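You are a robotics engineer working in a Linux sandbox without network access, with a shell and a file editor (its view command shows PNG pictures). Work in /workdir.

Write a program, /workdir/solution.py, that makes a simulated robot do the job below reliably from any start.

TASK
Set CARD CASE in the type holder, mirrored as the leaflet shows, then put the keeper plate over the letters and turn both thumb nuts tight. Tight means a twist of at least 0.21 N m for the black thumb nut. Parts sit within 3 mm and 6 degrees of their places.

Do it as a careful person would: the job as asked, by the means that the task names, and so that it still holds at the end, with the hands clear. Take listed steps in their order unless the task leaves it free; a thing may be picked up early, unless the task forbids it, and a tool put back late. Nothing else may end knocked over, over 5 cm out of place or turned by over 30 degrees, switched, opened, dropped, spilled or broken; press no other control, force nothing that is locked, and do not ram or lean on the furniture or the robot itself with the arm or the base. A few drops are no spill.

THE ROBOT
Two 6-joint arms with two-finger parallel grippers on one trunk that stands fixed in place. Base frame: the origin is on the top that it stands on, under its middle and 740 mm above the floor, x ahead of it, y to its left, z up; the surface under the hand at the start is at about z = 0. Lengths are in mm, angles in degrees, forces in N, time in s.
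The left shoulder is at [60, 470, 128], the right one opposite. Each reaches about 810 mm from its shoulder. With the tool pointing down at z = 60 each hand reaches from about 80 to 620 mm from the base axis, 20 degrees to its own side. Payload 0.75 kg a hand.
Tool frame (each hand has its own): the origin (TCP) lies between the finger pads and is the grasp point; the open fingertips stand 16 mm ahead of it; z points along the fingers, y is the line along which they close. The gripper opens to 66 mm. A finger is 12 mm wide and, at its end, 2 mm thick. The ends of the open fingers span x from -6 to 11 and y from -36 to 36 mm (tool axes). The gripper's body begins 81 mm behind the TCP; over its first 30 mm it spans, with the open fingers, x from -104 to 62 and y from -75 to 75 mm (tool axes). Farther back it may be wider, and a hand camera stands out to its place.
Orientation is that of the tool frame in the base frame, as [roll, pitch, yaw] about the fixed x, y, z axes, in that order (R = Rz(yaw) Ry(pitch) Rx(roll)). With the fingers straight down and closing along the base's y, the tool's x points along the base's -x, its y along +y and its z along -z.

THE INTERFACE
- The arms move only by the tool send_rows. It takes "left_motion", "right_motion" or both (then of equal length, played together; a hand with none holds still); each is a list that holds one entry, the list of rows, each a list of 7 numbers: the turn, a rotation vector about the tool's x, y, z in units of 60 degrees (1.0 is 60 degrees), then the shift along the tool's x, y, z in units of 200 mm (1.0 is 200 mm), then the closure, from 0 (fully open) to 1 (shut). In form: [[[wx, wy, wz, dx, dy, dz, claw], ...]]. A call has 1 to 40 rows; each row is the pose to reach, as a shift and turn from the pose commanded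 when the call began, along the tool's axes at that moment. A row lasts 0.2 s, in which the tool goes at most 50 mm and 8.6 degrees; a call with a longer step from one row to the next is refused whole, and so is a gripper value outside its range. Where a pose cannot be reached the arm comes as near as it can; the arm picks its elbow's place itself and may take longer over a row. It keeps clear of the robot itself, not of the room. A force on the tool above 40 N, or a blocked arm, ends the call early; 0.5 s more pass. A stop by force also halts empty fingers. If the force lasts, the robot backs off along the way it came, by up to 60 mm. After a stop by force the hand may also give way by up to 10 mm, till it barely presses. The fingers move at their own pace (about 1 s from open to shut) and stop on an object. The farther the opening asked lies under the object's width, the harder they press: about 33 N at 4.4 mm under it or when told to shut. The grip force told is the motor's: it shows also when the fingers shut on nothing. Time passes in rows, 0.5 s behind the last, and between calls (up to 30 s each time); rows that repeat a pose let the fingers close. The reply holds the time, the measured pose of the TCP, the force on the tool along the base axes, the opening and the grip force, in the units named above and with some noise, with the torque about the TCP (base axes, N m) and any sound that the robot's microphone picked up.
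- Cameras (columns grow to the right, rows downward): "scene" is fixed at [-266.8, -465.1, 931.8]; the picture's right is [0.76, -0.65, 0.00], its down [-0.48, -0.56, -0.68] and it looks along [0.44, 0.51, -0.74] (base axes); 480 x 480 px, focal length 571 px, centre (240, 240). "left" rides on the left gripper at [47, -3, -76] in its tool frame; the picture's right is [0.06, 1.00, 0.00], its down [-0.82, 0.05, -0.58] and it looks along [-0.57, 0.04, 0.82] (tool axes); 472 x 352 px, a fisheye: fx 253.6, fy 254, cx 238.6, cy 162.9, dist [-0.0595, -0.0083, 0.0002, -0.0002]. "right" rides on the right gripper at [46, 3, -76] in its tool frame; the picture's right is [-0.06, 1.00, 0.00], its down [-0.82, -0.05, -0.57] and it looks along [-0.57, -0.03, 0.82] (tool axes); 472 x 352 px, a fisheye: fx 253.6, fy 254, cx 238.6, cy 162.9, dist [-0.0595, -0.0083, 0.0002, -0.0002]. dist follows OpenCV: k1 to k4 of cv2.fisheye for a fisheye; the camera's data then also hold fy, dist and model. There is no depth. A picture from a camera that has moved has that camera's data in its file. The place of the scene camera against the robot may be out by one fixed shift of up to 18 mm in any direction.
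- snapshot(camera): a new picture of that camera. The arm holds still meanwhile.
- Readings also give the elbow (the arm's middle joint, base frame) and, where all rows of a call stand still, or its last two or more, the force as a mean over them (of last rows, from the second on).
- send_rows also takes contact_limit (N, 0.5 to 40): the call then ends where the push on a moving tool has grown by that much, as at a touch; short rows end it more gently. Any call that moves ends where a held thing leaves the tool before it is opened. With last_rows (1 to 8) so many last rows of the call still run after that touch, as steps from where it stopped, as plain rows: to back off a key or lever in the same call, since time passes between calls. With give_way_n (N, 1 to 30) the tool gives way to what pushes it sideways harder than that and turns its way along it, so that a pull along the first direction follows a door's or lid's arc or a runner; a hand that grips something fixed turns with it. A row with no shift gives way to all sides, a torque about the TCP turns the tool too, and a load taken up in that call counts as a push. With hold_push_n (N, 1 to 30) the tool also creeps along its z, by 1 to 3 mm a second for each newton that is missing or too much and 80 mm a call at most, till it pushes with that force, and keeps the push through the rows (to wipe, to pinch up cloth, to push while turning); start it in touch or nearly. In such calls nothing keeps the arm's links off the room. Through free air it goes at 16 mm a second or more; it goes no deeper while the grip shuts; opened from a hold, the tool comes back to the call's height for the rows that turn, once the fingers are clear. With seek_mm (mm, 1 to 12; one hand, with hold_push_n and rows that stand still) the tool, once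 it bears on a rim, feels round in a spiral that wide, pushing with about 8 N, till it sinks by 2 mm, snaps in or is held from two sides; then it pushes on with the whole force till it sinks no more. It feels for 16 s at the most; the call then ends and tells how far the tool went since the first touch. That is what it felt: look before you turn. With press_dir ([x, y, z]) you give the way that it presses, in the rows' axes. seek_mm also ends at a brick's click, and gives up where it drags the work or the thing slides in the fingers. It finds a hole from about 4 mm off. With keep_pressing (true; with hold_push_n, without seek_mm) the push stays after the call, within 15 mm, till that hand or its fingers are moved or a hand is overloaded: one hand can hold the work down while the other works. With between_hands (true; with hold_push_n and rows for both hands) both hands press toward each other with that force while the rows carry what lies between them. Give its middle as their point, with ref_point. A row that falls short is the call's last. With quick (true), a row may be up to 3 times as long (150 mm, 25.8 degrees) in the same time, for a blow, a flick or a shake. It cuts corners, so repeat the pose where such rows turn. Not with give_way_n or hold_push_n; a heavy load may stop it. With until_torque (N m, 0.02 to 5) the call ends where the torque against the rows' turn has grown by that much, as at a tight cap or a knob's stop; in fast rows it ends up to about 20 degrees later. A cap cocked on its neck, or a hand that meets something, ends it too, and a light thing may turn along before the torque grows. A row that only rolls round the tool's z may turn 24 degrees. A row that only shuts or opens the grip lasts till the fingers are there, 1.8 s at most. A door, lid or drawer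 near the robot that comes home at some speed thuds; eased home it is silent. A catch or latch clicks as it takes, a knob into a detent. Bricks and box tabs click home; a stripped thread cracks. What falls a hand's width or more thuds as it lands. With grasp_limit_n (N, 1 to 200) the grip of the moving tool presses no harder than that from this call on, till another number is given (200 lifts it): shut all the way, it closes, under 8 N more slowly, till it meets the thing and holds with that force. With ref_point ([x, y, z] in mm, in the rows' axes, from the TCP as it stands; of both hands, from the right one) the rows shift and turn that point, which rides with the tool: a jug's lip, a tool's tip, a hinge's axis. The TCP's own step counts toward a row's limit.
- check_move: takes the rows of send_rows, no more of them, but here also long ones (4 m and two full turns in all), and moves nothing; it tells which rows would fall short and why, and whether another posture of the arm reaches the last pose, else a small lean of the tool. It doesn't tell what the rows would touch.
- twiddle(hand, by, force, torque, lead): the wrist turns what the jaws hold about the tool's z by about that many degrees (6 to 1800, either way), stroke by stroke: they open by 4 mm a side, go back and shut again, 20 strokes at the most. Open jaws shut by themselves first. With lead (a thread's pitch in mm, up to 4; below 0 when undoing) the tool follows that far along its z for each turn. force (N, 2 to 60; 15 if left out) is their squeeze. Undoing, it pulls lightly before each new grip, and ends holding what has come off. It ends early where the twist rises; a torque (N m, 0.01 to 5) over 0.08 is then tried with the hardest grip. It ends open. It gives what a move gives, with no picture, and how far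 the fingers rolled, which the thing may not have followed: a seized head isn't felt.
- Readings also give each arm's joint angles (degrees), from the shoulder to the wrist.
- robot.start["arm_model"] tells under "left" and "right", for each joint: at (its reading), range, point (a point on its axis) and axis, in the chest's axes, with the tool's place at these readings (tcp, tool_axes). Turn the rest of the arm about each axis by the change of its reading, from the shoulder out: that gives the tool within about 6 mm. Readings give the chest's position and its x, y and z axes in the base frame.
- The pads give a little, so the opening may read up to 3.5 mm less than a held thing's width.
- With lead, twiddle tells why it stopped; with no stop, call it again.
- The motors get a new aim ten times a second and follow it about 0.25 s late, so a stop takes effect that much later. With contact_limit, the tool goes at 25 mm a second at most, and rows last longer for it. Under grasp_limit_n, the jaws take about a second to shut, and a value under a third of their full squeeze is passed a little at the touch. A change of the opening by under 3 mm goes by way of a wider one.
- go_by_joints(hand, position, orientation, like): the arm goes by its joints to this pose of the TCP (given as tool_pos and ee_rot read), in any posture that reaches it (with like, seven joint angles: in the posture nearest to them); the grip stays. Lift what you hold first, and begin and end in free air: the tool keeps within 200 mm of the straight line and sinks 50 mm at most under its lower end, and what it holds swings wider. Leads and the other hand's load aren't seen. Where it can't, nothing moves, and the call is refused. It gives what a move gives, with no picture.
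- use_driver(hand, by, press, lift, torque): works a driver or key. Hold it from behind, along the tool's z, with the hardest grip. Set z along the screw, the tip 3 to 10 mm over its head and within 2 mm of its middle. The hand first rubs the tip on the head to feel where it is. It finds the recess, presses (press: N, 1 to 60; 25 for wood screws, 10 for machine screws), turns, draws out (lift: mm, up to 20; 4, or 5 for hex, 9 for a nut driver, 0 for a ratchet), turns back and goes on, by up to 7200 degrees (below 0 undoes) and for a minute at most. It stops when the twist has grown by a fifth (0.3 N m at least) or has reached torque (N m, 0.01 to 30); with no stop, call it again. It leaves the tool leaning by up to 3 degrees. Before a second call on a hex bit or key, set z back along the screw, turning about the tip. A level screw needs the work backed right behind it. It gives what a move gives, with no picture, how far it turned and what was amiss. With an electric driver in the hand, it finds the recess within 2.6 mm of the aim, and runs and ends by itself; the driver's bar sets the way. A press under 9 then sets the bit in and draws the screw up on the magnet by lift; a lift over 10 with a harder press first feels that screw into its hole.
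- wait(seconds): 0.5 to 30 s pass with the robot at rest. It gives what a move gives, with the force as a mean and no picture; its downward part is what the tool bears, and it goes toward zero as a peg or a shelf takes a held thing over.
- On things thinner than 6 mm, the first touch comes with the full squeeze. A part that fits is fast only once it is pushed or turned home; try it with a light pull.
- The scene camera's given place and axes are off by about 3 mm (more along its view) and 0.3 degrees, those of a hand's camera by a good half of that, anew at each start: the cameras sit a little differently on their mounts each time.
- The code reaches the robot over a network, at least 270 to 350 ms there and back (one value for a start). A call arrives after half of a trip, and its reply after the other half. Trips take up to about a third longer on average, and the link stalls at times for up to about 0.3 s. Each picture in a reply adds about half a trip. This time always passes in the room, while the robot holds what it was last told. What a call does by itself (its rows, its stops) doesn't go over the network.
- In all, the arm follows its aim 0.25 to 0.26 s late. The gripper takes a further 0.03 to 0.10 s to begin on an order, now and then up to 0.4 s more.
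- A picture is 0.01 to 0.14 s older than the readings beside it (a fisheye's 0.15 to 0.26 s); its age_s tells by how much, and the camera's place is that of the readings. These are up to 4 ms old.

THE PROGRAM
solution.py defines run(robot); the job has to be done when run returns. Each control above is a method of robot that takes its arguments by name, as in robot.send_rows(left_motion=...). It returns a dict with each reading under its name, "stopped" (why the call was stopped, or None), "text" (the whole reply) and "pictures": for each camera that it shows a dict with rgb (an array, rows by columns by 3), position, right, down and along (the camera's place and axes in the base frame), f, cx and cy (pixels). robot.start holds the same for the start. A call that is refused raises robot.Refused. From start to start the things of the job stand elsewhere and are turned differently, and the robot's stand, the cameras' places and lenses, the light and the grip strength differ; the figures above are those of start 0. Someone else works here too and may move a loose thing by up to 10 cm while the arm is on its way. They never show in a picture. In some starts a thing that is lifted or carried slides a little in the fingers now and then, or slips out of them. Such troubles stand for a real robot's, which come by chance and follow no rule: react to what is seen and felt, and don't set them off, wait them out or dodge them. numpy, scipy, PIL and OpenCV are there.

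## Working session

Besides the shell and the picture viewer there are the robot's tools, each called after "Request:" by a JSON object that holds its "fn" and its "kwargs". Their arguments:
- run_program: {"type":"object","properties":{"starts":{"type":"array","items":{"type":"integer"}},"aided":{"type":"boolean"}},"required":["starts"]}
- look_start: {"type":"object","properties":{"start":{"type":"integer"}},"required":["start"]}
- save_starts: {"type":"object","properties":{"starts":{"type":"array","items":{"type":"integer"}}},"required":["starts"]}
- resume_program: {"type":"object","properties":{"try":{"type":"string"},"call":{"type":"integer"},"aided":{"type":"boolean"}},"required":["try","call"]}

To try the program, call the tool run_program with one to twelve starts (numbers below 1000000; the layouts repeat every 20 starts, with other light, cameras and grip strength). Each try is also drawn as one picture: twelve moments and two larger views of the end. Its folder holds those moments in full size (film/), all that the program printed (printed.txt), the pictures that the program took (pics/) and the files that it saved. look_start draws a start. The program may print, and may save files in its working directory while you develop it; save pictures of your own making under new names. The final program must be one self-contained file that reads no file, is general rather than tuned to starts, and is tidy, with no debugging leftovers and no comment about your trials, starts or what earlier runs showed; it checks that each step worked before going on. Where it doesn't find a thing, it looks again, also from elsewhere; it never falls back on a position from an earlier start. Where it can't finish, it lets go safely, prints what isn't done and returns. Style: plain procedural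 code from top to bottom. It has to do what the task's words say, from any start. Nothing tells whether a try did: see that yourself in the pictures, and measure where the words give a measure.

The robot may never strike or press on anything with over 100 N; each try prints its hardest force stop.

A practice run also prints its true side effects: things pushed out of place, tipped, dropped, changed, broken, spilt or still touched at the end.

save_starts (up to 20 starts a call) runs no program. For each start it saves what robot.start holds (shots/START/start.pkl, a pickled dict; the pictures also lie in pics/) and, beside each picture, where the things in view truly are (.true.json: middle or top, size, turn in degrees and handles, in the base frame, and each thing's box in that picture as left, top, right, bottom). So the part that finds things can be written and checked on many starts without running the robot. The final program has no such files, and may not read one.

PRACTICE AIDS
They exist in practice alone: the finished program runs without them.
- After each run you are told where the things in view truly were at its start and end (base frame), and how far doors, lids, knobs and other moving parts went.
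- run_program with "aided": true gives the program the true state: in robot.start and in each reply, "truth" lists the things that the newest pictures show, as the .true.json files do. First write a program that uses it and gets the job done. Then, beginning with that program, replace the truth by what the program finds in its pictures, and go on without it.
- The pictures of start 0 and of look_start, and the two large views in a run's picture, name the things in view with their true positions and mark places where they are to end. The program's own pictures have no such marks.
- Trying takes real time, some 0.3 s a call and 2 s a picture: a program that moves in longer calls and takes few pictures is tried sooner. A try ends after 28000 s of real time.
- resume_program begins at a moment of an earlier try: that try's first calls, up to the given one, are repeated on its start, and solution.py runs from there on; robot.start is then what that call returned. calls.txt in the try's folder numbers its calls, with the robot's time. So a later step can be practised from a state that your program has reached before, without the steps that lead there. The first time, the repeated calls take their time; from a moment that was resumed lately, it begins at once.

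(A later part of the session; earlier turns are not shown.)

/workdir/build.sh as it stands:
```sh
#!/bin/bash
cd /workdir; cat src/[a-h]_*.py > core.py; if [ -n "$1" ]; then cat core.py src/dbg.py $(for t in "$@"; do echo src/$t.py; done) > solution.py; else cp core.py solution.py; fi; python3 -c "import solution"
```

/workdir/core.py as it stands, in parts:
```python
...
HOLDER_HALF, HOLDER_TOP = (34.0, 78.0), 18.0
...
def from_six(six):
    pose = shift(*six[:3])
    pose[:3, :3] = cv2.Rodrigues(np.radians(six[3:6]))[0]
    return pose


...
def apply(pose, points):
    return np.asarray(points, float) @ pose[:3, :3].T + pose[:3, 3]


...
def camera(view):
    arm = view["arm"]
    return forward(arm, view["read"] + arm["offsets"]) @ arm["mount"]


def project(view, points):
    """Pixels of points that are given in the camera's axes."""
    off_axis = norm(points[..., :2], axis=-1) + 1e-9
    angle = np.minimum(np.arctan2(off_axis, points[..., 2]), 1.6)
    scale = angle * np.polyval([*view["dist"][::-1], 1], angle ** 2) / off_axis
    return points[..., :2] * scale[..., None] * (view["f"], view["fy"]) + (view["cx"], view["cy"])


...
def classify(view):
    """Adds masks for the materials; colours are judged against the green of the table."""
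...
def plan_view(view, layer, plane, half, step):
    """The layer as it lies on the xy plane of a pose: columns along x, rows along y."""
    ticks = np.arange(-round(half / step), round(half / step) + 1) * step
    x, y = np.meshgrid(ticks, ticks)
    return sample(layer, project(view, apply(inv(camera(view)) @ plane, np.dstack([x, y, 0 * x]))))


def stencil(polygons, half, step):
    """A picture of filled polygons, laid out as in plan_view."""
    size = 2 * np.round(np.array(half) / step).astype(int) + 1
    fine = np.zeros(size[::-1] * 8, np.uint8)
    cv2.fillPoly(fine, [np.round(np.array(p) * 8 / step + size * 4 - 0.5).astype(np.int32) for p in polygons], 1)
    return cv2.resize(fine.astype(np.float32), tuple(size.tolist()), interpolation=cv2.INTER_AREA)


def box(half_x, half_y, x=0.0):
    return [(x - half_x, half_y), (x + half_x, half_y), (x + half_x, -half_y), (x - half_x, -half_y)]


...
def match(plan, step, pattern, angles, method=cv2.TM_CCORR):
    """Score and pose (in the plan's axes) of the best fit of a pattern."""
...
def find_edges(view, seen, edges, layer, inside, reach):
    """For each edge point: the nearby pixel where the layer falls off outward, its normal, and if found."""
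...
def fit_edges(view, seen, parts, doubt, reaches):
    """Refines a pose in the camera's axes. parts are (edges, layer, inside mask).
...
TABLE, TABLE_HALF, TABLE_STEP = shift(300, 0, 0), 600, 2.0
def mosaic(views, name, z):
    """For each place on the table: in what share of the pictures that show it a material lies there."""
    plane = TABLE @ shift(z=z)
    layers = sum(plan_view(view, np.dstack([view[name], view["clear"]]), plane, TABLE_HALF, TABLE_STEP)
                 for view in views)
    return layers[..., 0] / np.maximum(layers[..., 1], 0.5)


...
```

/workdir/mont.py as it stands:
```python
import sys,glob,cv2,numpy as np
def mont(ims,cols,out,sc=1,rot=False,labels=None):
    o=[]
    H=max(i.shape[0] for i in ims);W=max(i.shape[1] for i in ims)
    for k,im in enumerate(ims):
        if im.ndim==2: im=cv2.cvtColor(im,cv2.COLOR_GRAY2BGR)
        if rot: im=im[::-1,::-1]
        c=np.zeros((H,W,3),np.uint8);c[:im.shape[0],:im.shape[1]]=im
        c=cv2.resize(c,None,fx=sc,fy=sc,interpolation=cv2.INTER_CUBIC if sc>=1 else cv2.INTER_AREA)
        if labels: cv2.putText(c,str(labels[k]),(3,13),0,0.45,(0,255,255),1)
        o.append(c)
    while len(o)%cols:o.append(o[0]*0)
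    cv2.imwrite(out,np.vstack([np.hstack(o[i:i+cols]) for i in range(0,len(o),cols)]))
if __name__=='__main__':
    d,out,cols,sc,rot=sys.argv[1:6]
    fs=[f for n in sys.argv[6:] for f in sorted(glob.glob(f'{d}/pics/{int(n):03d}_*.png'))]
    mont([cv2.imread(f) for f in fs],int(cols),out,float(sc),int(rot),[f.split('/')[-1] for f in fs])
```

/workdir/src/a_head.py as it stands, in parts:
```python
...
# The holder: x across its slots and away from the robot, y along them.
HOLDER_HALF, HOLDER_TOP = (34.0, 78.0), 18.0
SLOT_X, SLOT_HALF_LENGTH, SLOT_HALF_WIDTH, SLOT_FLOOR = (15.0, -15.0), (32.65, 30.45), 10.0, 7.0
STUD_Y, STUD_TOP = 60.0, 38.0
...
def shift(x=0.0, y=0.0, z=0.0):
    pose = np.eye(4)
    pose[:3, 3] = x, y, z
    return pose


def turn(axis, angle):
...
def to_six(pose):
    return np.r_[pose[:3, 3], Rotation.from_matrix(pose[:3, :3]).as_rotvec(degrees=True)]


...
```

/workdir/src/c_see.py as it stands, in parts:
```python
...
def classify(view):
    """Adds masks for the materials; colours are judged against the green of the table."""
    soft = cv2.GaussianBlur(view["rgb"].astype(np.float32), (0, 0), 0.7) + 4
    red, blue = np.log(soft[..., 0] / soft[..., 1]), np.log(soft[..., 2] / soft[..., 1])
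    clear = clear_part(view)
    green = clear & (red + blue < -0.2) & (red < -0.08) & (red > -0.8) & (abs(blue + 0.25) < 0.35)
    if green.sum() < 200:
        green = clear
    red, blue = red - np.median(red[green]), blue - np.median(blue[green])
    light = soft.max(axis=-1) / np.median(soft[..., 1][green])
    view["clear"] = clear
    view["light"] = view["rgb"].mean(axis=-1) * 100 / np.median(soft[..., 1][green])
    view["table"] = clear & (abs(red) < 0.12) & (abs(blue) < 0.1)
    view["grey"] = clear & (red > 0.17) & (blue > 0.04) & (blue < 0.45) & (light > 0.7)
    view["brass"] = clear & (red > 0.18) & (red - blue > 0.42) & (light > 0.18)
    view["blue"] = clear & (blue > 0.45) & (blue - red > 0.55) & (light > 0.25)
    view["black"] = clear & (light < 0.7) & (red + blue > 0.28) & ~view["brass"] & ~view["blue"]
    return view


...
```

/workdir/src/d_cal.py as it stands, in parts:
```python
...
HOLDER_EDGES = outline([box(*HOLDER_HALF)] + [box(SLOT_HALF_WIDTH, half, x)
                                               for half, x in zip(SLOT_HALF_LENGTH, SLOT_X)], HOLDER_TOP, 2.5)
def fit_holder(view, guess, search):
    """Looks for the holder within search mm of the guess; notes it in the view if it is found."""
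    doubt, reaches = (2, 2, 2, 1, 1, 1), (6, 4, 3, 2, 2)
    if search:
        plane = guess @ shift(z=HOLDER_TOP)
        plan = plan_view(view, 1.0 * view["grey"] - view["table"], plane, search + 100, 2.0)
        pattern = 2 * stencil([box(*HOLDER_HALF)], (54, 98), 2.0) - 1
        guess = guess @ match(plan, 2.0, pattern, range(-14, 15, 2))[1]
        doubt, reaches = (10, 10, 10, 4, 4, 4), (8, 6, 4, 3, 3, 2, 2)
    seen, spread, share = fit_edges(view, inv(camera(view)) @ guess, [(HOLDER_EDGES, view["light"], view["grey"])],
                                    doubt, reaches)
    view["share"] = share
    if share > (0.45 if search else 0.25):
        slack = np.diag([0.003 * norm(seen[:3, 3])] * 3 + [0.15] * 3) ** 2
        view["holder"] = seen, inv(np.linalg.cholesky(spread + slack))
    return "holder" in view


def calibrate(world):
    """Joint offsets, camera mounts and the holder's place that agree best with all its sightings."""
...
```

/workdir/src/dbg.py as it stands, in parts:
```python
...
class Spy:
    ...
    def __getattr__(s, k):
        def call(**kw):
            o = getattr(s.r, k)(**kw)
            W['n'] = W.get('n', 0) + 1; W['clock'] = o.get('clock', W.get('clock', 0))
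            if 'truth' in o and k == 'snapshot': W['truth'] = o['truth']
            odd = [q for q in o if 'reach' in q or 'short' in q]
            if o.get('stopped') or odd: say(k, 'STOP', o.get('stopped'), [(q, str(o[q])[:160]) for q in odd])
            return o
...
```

```bash
cd /workdir; cat runs/010_start7/say.txt | cut -c1-230; for s in 0 11 3; do grep -v 'left 0\|right 0' runs/010_start$s/say.txt| cut -c1-230; done
cat > dev.py <<'EOF'
from core import *
import core,pickle,glob,sys,json
from mont import mont
np.set_printoptions(suppress=True,linewidth=200,precision=2)
def load(d,final=True):
    o=pickle.load(open(f'/workdir/runs/{d}/log.pkl','rb'));arms={a['name']:a for a in o['arms']}
    for n,v in enumerate(o['log']):
        v['rgb']=cv2.imdecode(v['rgb'],1);v['n']=n
        if final:v['arm']=arms[v['arm']['name']]
    return o
def bgr(v,g=1): return (255*(v['rgb'][...,::-1]/255.)**g).astype(np.uint8)
def paint(v):
    classify(v);im=np.zeros(v['rgb'].shape,np.uint8);im[v['clear']]=60
    for k,c in dict(table=(0,110,0),grey=(220,220,220),brass=(0,200,255),blue=(255,0,0),black=(255,0,255)).items(): im[v[k]]=c
    return im
EOF
python3 -c "
from dev import *
ims=[]
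for s in (0,7,11,3):
    o=load(f'010_start{s}');V=[classify(v) for v in o['log'][:10]]
    cov=sum(plan_view(v,v['clear'],TABLE,TABLE_HALF,TABLE_STEP) for v in V)
    im=np.dstack([mosaic(V,'black',10)+mosaic(V,'blue',22),mosaic(V,'brass',13)+np.minimum(cov,3)*.1,mosaic(V,'brass',13)+mosaic(V,'black',10)])+.5*mosaic(V,'grey',0)[...,None]
    ims.append((np.clip(im,0,1)*255).astype(np.uint8)[::-1,100:480])
mont(ims,4,'v/a.png',0.9)
o=load('010_start7');mont([bgr(v) for v in o['log'][:5]]+[paint(v) for v in o['log'][:5]],5,'v/b.png',0.6)
"
```

```text
[24 p10 43s] check_move STOP None [('every row is in reach', '')]
[27 p11 53s] check_move STOP None [('every row is in reach', '')]
[30 p12 56s] check_move STOP None [('every row is in reach', '')]
[33 p13 61s] check_move STOP None [('every row is in reach', '')]
[36 p14 65s] check_move STOP None [('every row is in reach', '')]
[39 p15 71s] check_move STOP None [('every row is in reach', '')]
[42 p16 76s] check_move STOP None [('every row is in reach', '')]
[47 p17 92s] check_move STOP None [('every row is in reach', '')]
[50 p18 98s] check_move STOP None [('every row is in reach', '')]
[53 p19 102s] check_move STOP None [('every row is in reach', '')]
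[56 p20 107s] check_move STOP None [('every row is in reach', '')]
[59 p21 111s] check_move STOP None [('every row is in reach', '')]
[62 p22 118s] check_move STOP None [('every row is in reach', '')]
[64 p23 123s] shares [0.96 0.34 0.92 0.45 0.33 0.66 0.93 0.28 0.38 0.  ]
[64 p23 123s] 0 left 0.96 [-2.45  2.27  2.67  0.41  0.48  0.07]
[64 p23 123s] 2 left 0.92 [-1.65 -0.12  2.57  0.79  0.46 -0.11]
[64 p23 123s] 5 right 0.66 [  4.6   32.97 -11.    -8.46  -7.87  -1.71]
[64 p23 123s] 6 right 0.93 [-1.48 -2.02  1.13 -0.44 -0.46 -0.  ]
[64 p23 123s] 10 left 0.96 [-0.1   0.41 -0.4   0.03 -0.39  0.01]
[64 p23 123s] 11 left 0.97 [ 0.39  0.49 -0.74 -0.04 -0.18 -0.02]
[64 p23 123s] 12 left 0.82 [-0.22 -0.45 -0.53 -0.26 -1.   -0.03]
[64 p23 123s] 13 left 0.66 [-0.43 -0.86  0.33  0.9  -1.64  0.4 ]
[64 p23 123s] 14 left 0.84 [ 0.17 -0.04  0.11 -0.18 -0.55  0.03]
[64 p23 123s] 15 left 0.82 [0.51 0.11 0.09 0.02 0.07 0.05]
[64 p23 123s] 16 left 0.72 [ 0.8  -0.42  0.13  0.3  -0.21 -0.08]
[64 p23 123s] 17 right 0.7 [ 0.55  0.12 -1.61  0.11 -1.63 -0.06]
[64 p23 123s] 18 right 0.73 [ 0.84 -0.93 -0.18 -0.25 -0.19 -0.41]
[64 p23 123s] 21 right 0.76 [ 0.36  0.37 -0.56  0.58 -1.4   0.28]
[64 p23 123s] 22 right 0.75 [-0.24  1.13  0.65  0.2  -0.98  0.08]
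[64 p23 123s] [220.04  46.1   -0.72] [399.44  65.97   0.     0.     0.    -6.  ]
[64 p23 123s] [-0.04 -0.29  0.04 -3.    1.23 -0.71] [[-0.15 -0.68 -0.23  0.04 -0.25 -0.19]
 [ 0.25  0.63  0.44  0.14  0.11  0.29]]
[64 p23 123s] [ 0.34  0.14 -0.1  -2.13  4.57  2.34] [[-0.03 -0.87 -0.76  0.11 -0.13  0.  ]
 [ 0.36  0.72  0.55  0.23  0.16  0.32]]
[24 p10 44s] check_move STOP None [('every row is in reach', '')]
[27 p11 53s] check_move STOP None [('every row is in reach', '')]
[30 p12 57s] check_move STOP None [('every row is in reach', '')]
[33 p13 62s] check_move STOP None [('every row is in reach', '')]
[36 p14 66s] check_move STOP None [('every row is in reach', '')]
[39 p15 72s] check_move STOP None [('every row is in reach', '')]
[42 p16 77s] check_move STOP None [('every row is in reach', '')]
[47 p17 94s] check_move STOP None [('every row is in reach', '')]
[50 p18 100s] check_move STOP None [('every row is in reach', '')]
[52 p19 105s] shares [0.97 0.35 0.92 0.28 0.39 0.94 0.95 0.54 0.35 0.  ]
[52 p19 105s] [227.28  97.04  -0.21] [391.61 105.87   0.     0.     0.    -4.  ]
[52 p19 105s] [ 0.64 -0.26  0.27 -3.71 -0.23  1.51] [[-0.03 -0.58 -0.45  0.08 -0.28 -0.12]
 [ 0.33  0.46  0.45  0.2   0.17  0.27]]
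[52 p19 105s] [ 0.37 -0.92  0.69 -0.19 -0.06  4.84] [[-0.08 -1.05 -0.61  0.13 -0.18  0.07]
 [ 0.19  0.7   0.52  0.05  0.23  0.29]]
[24 p10 43s] check_move STOP None [('every row is in reach', '')]
[27 p11 54s] check_move STOP None [('every row is in reach', '')]
[30 p12 57s] check_move STOP None [('every row is in reach', '')]
[33 p13 61s] check_move STOP None [('every row is in reach', '')]
[36 p14 66s] check_move STOP None [('every row is in reach', '')]
[39 p15 72s] check_move STOP None [('every row is in reach', '')]
[43 p16 88s] check_move STOP None [('every row is in reach', '')]
[46 p17 93s] check_move STOP None [('every row is in reach', '')]
[49 p18 97s] check_move STOP None [('every row is in reach', '')]
[52 p19 103s] check_move STOP None [('every row is in reach', '')]
[55 p20 109s] check_move STOP None [('every row is in reach', '')]
[58 p21 114s] check_move STOP None [('every row is in reach', '')]
[60 p22 119s] shares [0.97 0.97 0.39 0.41 0.27 0.91 0.92 0.21 0.29 0.19]
[60 p22 119s] [124.43  -1.93   0.17] [ 310.64 -152.47    0.      0.      0.     10.  ]
[60 p22 119s] [-1.17  0.28 -0.3   2.11  0.13  1.28] [[-0.99 -0.84 -0.28  0.23 -0.29 -0.86]
 [ 0.22  0.64  0.4   0.14  0.1   0.3 ]]
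[60 p22 119s] [ 2.78  0.48 -0.14 -5.56 -1.45  0.43] [[-0.01 -1.1  -0.71  0.01  0.01 -0.02]
 [ 0.33  0.65  0.44  0.14  0.23  0.21]]
[24 p10 44s] check_move STOP None [('every row is in reach', '')]
[27 p11 54s] check_move STOP None [('every row is in reach', '')]
[30 p12 58s] check_move STOP None [('every row is in reach', '')]
[33 p13 62s] check_move STOP None [('every row is in reach', '')]
[36 p14 67s] check_move STOP None [('every row is in reach', '')]
[39 p15 75s] check_move STOP None [('every row is in reach', '')]
[44 p16 91s] check_move STOP None [('every row is in reach', '')]
[47 p17 97s] check_move STOP None [('every row is in reach', '')]
[50 p18 101s] check_move STOP None [('every row is in reach', '')]
[53 p19 106s] check_move STOP None [('every row is in reach', '')]
[56 p20 112s] check_move STOP None [('every row is in reach', '')]
[59 p21 120s] check_move STOP None [('every row is in reach', '')]
[61 p22 125s] shares [0.99 0.13 0.98 0.37 0.38 0.87 0.21 0.95 0.45 0.31]
[61 p22 125s] [326.     2.48   0.82] [552.  20.   0.   0.   0.   0.]
[61 p22 125s] [ 1.24 -0.69  0.47 -2.25  1.78 -0.93] [[-0.74 -0.65 -0.52  0.44 -0.12 -0.54]
 [ 0.29  0.68  0.51  0.15  0.08  0.44]]
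[61 p22 125s] [ 0.76 -0.25  0.4   0.14 -1.42 -1.5 ] [[ 0.04 -1.2  -0.29 -0.   -0.3  -0.01]
 [ 0.31  0.71  0.34  0.1   0.05  0.26]]
```

View /workdir/v/a.png

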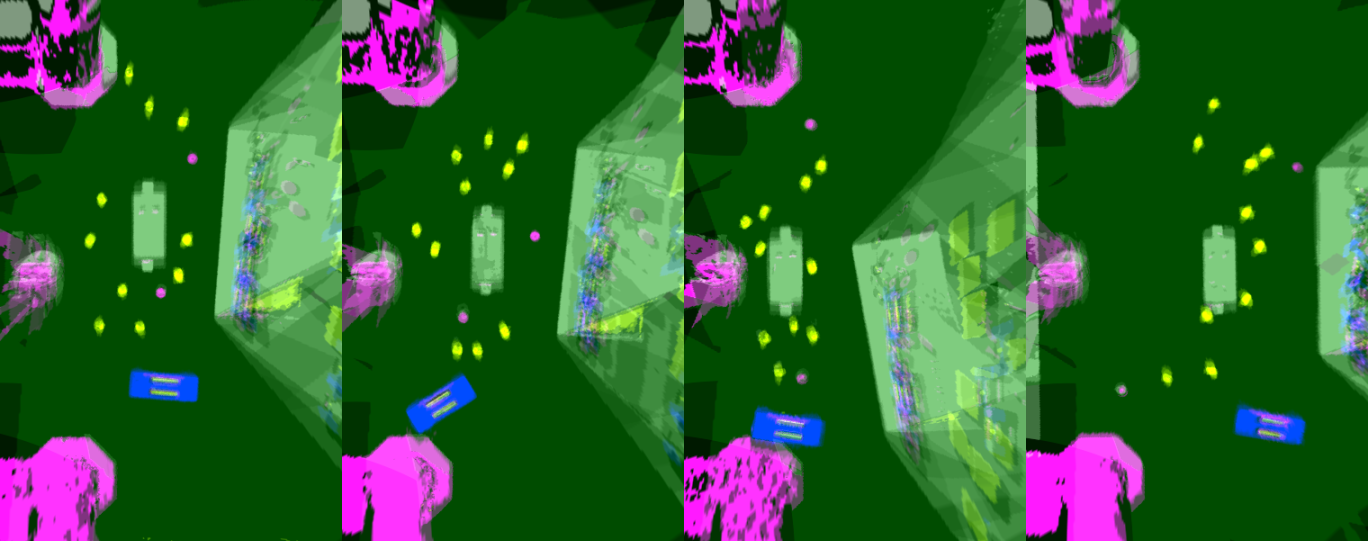

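View /workdir/v/b.png

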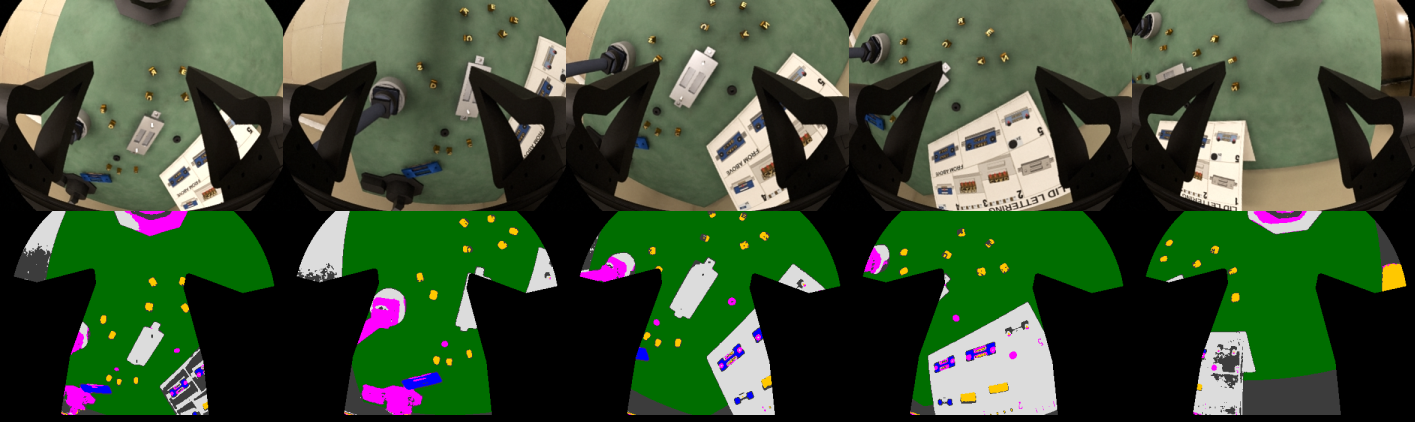

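```bash
cd /workdir && sed -i "s/if 'reach' in q or 'short' in q/if 'out of reach' in q or 'short' in q/" src/dbg.py && cat >> dev.py <<'EOF'
def overlay(v,seen,E,sc=3,marks=None,pad=12,g=1):
    uv=project(v,apply(seen,E[:,:3]));im=cv2.resize(bgr(v,g),None,fx=sc,fy=sc,interpolation=cv2.INTER_CUBIC)
    for k,u in enumerate(uv): cv2.circle(im,tuple(np.round((u+.5)*sc-.5).astype(int).tolist()),1,(0,0,255) if marks is None or marks[k] else (255,0,0),-1)
    a=np.maximum((uv.min(0)-pad)*sc,0).astype(int);b=((uv.max(0)+pad)*sc).astype(int)
    return im[a[1]:b[1],a[0]:b[0]]
EOF
python3 -c "
from dev import *
o=load('010_start7');ims=[];lab=[]
for n in (5,12,13,17,18,19,20,21):
    v=classify(o['log'][n]);fit_holder(v,o['world']['holder'],50)
    seen=v['holder'][0] if 'holder' in v else inv(camera(v))@o['world']['holder']
    ims.append(overlay(v,seen,HOLDER_EDGES,2,find_edges(v,seen,HOLDER_EDGES,v['light'],v['grey'],1)[2],20));lab.append((n,round(v['share'],2)))
mont(ims,4,'v/a.png',labels=lab,sc=.8)
"
```

```text
(no output)
```

View /workdir/v/a.png

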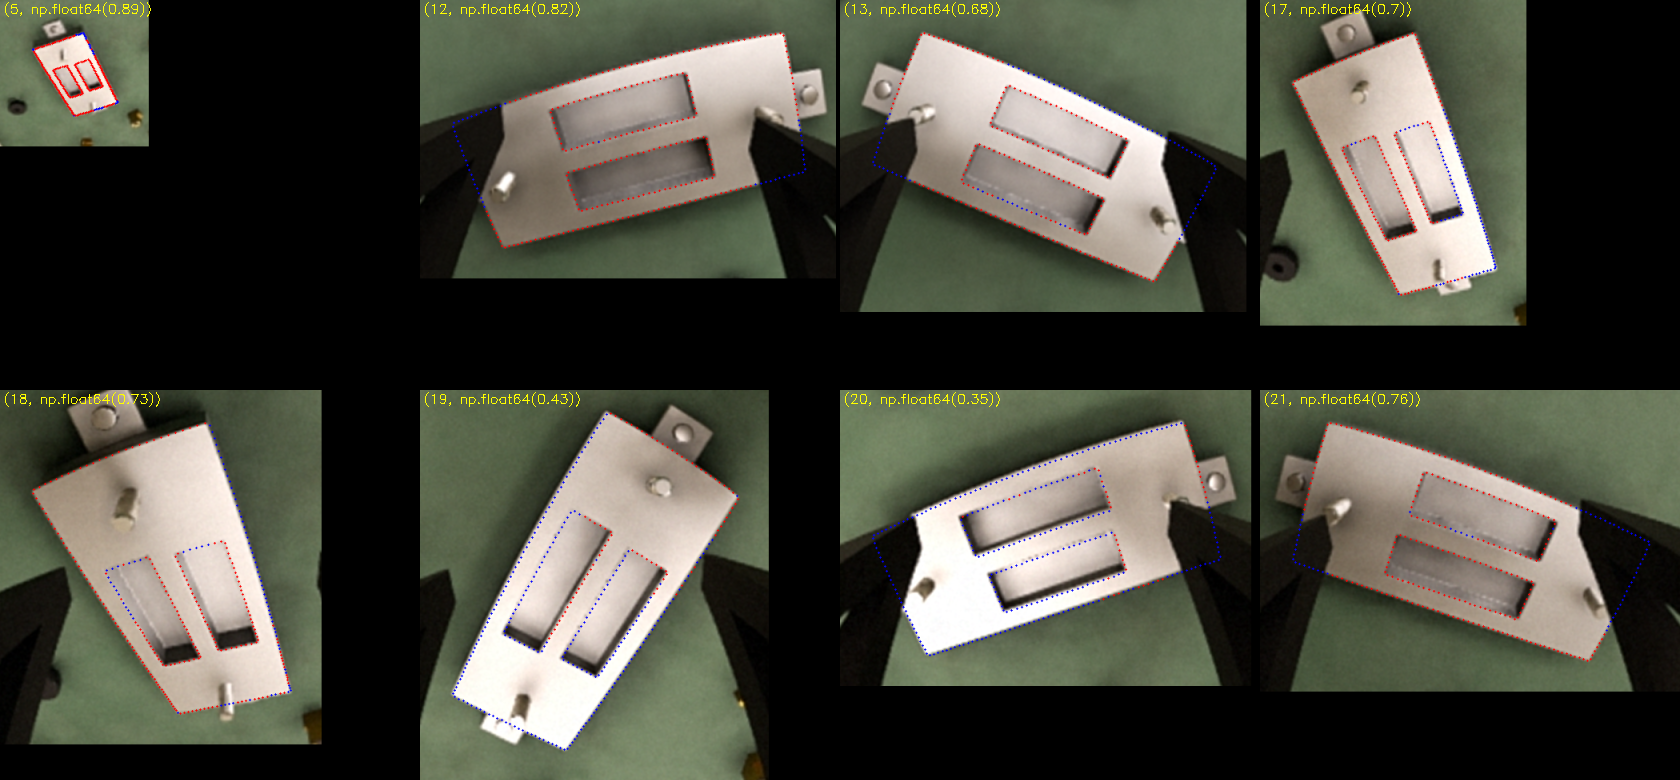

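```bash
cd /workdir && python3 - <<'EOF'
s=open('src/c_see.py').read()
s=s.replace('''    view["grey"] = clear & (red > 0.17) & (blue > 0.04) & (blue < 0.45) & (light > 0.7)
''','').replace('''    view["black"] = clear & (light < 0.7) & (red + blue > 0.28) & ~view["brass"] & ~view["blue"]
''','''    plain = clear & (red + blue > 0.26) & ~view["brass"] & ~view["blue"]
    view["grey"], view["black"] = plain & (light > 0.7), plain & (light < 0.8)
''')
open('src/c_see.py','w').write(s)
EOF
./build.sh; cat > an6.py <<'EOF'
from dev import *
V=[]
for s in (0,7,11,3):
    o=load(f'010_start{s}')
    for v in o['log']:
        classify(v)
        if fit_holder(v,o['world']['holder'],50) and v['share']>.6: V.append(v)
    print(np.array([v['share'] for v in o['log']]))
E0=HOLDER_EDGES
outer=(abs(E0[:,0])>33)|(abs(E0[:,1])>77);far=~outer&(E0[:,0]>0);near=~outer&(E0[:,0]<0)
def edges(g):
    P=E0[:,:3].copy();n=E0[:,6:]
    P[:,0]+=outer*n[:,0]*g[0]-~outer*n[:,0]*g[1]+(far*1.-near)*g[2]+~outer*g[6]
    P[:,1]-=n[:,1]*(far*g[3]+near*g[4])
    return P
A=np.zeros((7,7));b=np.zeros(7)
for v in V:
    seen=v['holder'][0];q,n,ok=find_edges(v,seen,E0,v['light'],v['grey'],1.5)
    f=lambda x:(((project(v,apply(seen@from_six(x[7:]),edges(x)))-q)*n).sum(1)+x[5])[ok]
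    r=f(np.zeros(13));J=np.array([f(e*1e-3)-r for e in np.eye(13)]).T*1e3;w=1/(1+(r/.4)**2)
    H=(J.T*w)@J;g=(J.T*w)@r;K=H[:7,7:]@inv(H[7:,7:]);A+=H[:7,:7]-K@H[7:,:7];b+=g[:7]-K@g[7:]
print('dW,dslotw,dslotx,l1,l2,pxbias,shift',-np.linalg.solve(A,b))
EOF
python3 an6.py
```

```text
[0.97 0.33 0.91 0.31 0.19 0.94 0.95 0.54 0.   0.   0.97 0.96 0.81 0.8  0.95 0.92 0.75 0.85 0.83]
[0.97 0.4  0.96 0.08 0.11 0.96 0.95 0.66 0.   0.   0.96 0.97 0.82 0.77 0.95 0.94 0.77 0.94 0.86 0.89 0.74 0.6  0.81]
[0.97 0.97 0.14 0.18 0.28 0.91 0.92 0.19 0.25 0.04 0.96 0.96 0.84 0.83 0.95 0.82 0.89 0.88 0.83 0.91 0.82 0.84]
[0.99 0.   0.98 0.37 0.   0.87 0.   0.95 0.32 0.   0.98 0.96 0.58 0.84 0.91 0.77 0.89 0.75 0.84 0.69 0.75 0.82]
dW,dslotw,dslotx,l1,l2,pxbias,shift [ 0.09  0.14 -0.01  0.25  0.15  0.04 -0.18]
```

```bash
cd /workdir && python3 - <<'EOF'
s=open('src/a_head.py').read()
s=s.replace("(34.0, 78.0), 18.0","(34.1, 78.0), 18.0").replace("(15.0, -15.0), (32.65, 30.45), 10.0, 7.0","(14.85, -15.15), (32.9, 30.6), 10.1, 7.0")
open('src/a_head.py','w').write(s)
s=open('src/d_cal.py').read()
s=s.replace("[0.003 * norm(seen[:3, 3])] * 3 + [0.15] * 3","[0.002 * norm(seen[:3, 3])] * 3 + [0.2, 0.4, 0.12]").replace("0.45 if search","0.55 if search")
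open('src/d_cal.py','w').write(s)
EOF
./build.sh; cat > an7.py <<'EOF'
from dev import *
import time
for s in (0,7,11,3):
    o=load(f'010_start{s}');w=dict(o['world'],arms=o['arms'])
    w['sightings']=[v for v in o['log'] if fit_holder(classify(v),w['holder'],50)]
    t=time.time();calibrate(w);print(s,w['numbers'][:3],[a['offsets'] for a in w['arms']],time.time()-t)
    R=np.array([to_six(inv(w['holder'])@camera(v)@v['holder'][0]) for v in w['sightings']]);far=np.array([v['n']<10 for v in w['sightings']])
    print(' far',R[far].mean(0),R[far].std(0),'near',R[~far].mean(0),R[~far].std(0))
    # reference: letters' true places in the survey pictures
    th={tuple(t['centre']) for v in o['log'] for t in v['truth'] if 'letter' in t['name']};P=np.array(list(th))-[0,0,.8]
    obs=[]
    for v in o['log']:
        k,lab,st,c=cv2.connectedComponentsWithStats(cv2.morphologyEx((v['brass']).astype(np.uint8),cv2.MORPH_CLOSE,np.ones((3,3))))
        X=apply(inv(camera(v)),P);uv=project(v,X);ok=cv2.erode(v['clear'].astype(np.uint8),np.ones((5,5)),borderValue=0)
        for p,u,x in zip(P,uv,X):
            i=norm(c-u,axis=1).argmin();a=st[i,4]*(norm(x)/254)**2
            if norm(c[i]-u)*norm(x)/254<16 and 300<a<800 and ok[lab==i].all():obs.append((v,p,c[i],norm(x)))
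    doubt=np.array([1.5,.7,.7,4,4,4,.3,.3,.3,.2,.2,.2])
    def f(x):
        H=shift(*x[:2],x[27])@turn('z',x[2])
        for arm,own in zip(w['arms'],x[3:27].reshape(2,12)*doubt): arm['offsets'],arm['mount']=own[:6],from_six(own[6:])@arm['finger_mount']
        C={v['n']:inv(camera(v)) for v in o['log']}
        return np.concatenate([v['holder'][1]@to_six(inv(camera(v)@v['holder'][0])@H) for v in w['sightings']]+[x[3:27]]+[(project(v,apply(C[v['n']],p))-u)*d/254 for v,p,u,d in obs])
    r=least_squares(f,np.r_[w['numbers'],0],loss='soft_l1');f(r.x)
    print(' ref',r.x[[0,1,2,27]],[a['offsets'] for a in w['arms']],len(obs),r.fun[-2*len(obs):].std())
EOF
python3 an7.py
```

```text
0 [229.64  97.7   -0.07] [array([ 0.86, -0.29,  0.24, -3.55, -0.2 ,  1.56]), array([ 0.3 , -0.78,  0.4 , -0.46,  0.03,  4.62])] 0.9530777931213379
 far [-0.73  0.09  1.05  0.53  0.13  0.1 ] [0.84 4.27 4.04 0.95 0.42 0.27] near [ 0.06  0.02 -0.14 -0.02 -0.23 -0.01] [0.27 0.4  0.22 0.3  0.42 0.03]
 ref [230.37  99.23   0.02  -0.1 ] [array([ 1.01, -0.43,  0.46, -3.53, -0.18,  1.64]), array([ 0.36, -0.56,  0.04, -0.6 ,  0.04,  4.54])] 63 1.034390346311447
7 [222.8   45.75  -0.58] [array([ 0.13, -0.17, -0.22, -2.75,  1.33, -0.71]), array([ 0.32,  0.11, -0.05, -2.59,  4.48,  2.21])] 1.2146694660186768
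 far [-0.81 -0.79  2.57 -0.01 -0.04 -0.02] [0.19 2.01 0.64 0.37 0.29 0.1 ] near [ 0.12 -0.26 -0.28  0.06 -0.3   0.01] [0.29 1.36 0.5  0.18 0.86 0.08]
 ref [230.14  49.33  -0.01   0.96] [array([ 1.02, -0.19, -0.24, -2.51,  1.52, -0.5 ]), array([ 0.01,  0.54, -0.98, -3.18,  4.3 ,  1.49])] 79 1.3558462868153505
11 [126.18  -1.88   0.2 ] [array([-1.06,  0.24, -0.28,  2.32,  0.08,  1.36]), array([ 2.66,  0.45, -0.14, -5.71, -1.49,  0.29])] 0.9916877746582031
 far [ 0.17 -1.08  2.38 -0.22 -0.   -0.01] [0.54 2.64 1.73 0.35 0.47 0.1 ] near [-0.03 -0.02 -0.1   0.07  0.08  0.  ] [0.2  0.49 0.35 0.31 0.36 0.09]
 ref [130.05   0.13   0.09   0.64] [array([-0.73,  0.31, -0.2 ,  2.61,  0.2 ,  1.71]), array([ 2.28,  0.88, -0.67, -5.78, -1.53,  0.07])] 83 0.9444956760107686
3 [328.34   2.54   0.85] [array([ 1.32, -0.61,  0.3 , -1.99,  1.76, -0.88]), array([ 0.73, -0.26,  0.37, -0.22, -1.57, -1.56])] 0.9884591102600098
 far [-2.86 -1.62  3.09 -0.06 -0.31 -0.05] [1.97 3.85 1.86 0.66 0.51 0.25] near [ 0.27  1.18 -0.3   0.11 -0.54  0.02] [0.5  4.19 0.47 0.13 0.87 0.1 ]
 ref [330.55   0.05   0.26   0.24] [array([ 1.17, -0.16, -0.47, -1.66,  1.81, -0.47]), array([ 0.4 , -0.25,  0.38, -0.21, -1.4 , -1.28])] 82 1.023867282952341
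```

```bash
cd /workdir && python3 - <<'EOF'
s=open('src/d_cal.py').read()
a=s.index('    doubt, reaches = (2, 2, 2');b=s.index('    view["share"]')
s=s[:a]+'''    guesses, doubt = [guess], (2, 2, 2, 1, 1, 1)
    if search:
        plan = plan_view(view, 1.0 * view["grey"] - view["table"], guess @ shift(z=HOLDER_TOP), search + 100, 2.0)
        pattern = 2 * stencil([box(*HOLDER_HALF)], (54, 98), 2.0) - 1
        rough = guess @ match(plan, 2.0, pattern, range(-14, 15, 2))[1]
        guesses, doubt = [guess] + [rough @ shift(y=y) for y in (-12, -6, 0, 6, 12)], (10, 10, 10, 4, 4, 4)
    parts = [(HOLDER_EDGES, view["light"], view["grey"])]
    seen, spread, share = max((fit_edges(view, inv(camera(view)) @ pose, parts, doubt, (7, 5, 4, 3, 2, 2))
                               for pose in guesses), key=lambda fit: fit[2])
'''+s[b:]
s=s.replace('''        slack = np.diag([0.002 * norm(seen[:3, 3])] * 3 + [0.2, 0.4, 0.12]) ** 2
''','''        sight = np.r_[inv(seen)[:3, 3], 0, 0, 0]
        slack = np.diag([0.002 * norm(sight)] * 3 + [0.2, 0.4, 0.12]) ** 2
        slack += np.outer(sight, sight) * (norm(sight) / 50000) ** 2
''')
open('src/d_cal.py','w').write(s)
EOF
./build.sh; python3 an7.py
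```

```text
0 [230.16  97.94  -0.06] [array([ 0.93, -0.29,  0.19, -3.54, -0.12,  1.62]), array([ 0.28, -0.67,  0.2 , -0.49,  0.16,  4.58])] 0.7502567768096924
 far [-0.85 -0.16  1.89  0.44  0.1   0.09] [0.84 3.9  3.56 0.85 0.39 0.25] near [ 0.05  0.04  0.06 -0.02 -0.26 -0.01] [0.29 0.4  0.29 0.3  0.45 0.03]
 ref [230.37  99.23   0.02  -0.19] [array([ 1.01, -0.39,  0.4 , -3.53, -0.13,  1.64]), array([ 0.36, -0.55, -0.02, -0.59,  0.14,  4.53])] 64 1.0442029772599757
7 [223.49  46.14  -0.59] [array([ 0.21, -0.21, -0.21, -2.72,  1.35, -0.62]), array([ 0.25,  0.21, -0.28, -2.57,  4.63,  2.18])] 0.8256702423095703
 far [-0.99 -1.    3.09  0.02 -0.04 -0.01] [0.32 2.33 0.95 0.36 0.3  0.11] near [ 0.02  0.05  0.07  0.06 -0.19  0.01] [0.17 0.26 0.23 0.19 0.6  0.08]
 ref [230.13  49.36  -0.01   0.83] [array([ 1.02, -0.16, -0.29, -2.51,  1.57, -0.5 ]), array([ 0.01,  0.53, -0.99, -3.18,  4.33,  1.49])] 79 1.3605384599301142
11 [127.39  -1.75   0.22] [array([-0.94,  0.29, -0.29,  2.36,  0.06,  1.45]), array([ 2.54,  0.57, -0.29, -5.76, -1.4 ,  0.16])] 0.7290325164794922
 far [-0.01 -1.12  2.43 -0.21 -0.04 -0.02] [0.42 2.46 1.92 0.33 0.46 0.09] near [-0.   -0.03 -0.33  0.08  0.03  0.  ] [0.19 0.54 0.39 0.31 0.39 0.09]
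 ref [130.07   0.13   0.09   0.62] [array([-0.73,  0.33, -0.21,  2.61,  0.2 ,  1.72]), array([ 2.28,  0.85, -0.68, -5.78, -1.5 ,  0.07])] 83 0.9454648467778907
3 [329.11   2.     0.73] [array([ 1.33, -0.46,  0.07, -1.98,  1.86, -0.76]), array([ 0.64, -0.19,  0.25, -0.23, -1.47, -1.54])] 0.9035980701446533
 far [-2.39 -1.87  3.26 -0.06 -0.33 -0.08] [1.82 3.48 2.39 0.55 0.46 0.21] near [ 0.16  0.06 -0.27  0.13 -0.44  0.03] [0.3  0.3  0.34 0.16 0.75 0.09]
 ref [330.45  -0.13   0.26   0.22] [array([ 1.18, -0.14, -0.48, -1.68,  1.82, -0.47]), array([ 0.39, -0.16,  0.23, -0.2 , -1.25, -1.3 ])] 82 1.0135014251736496
```

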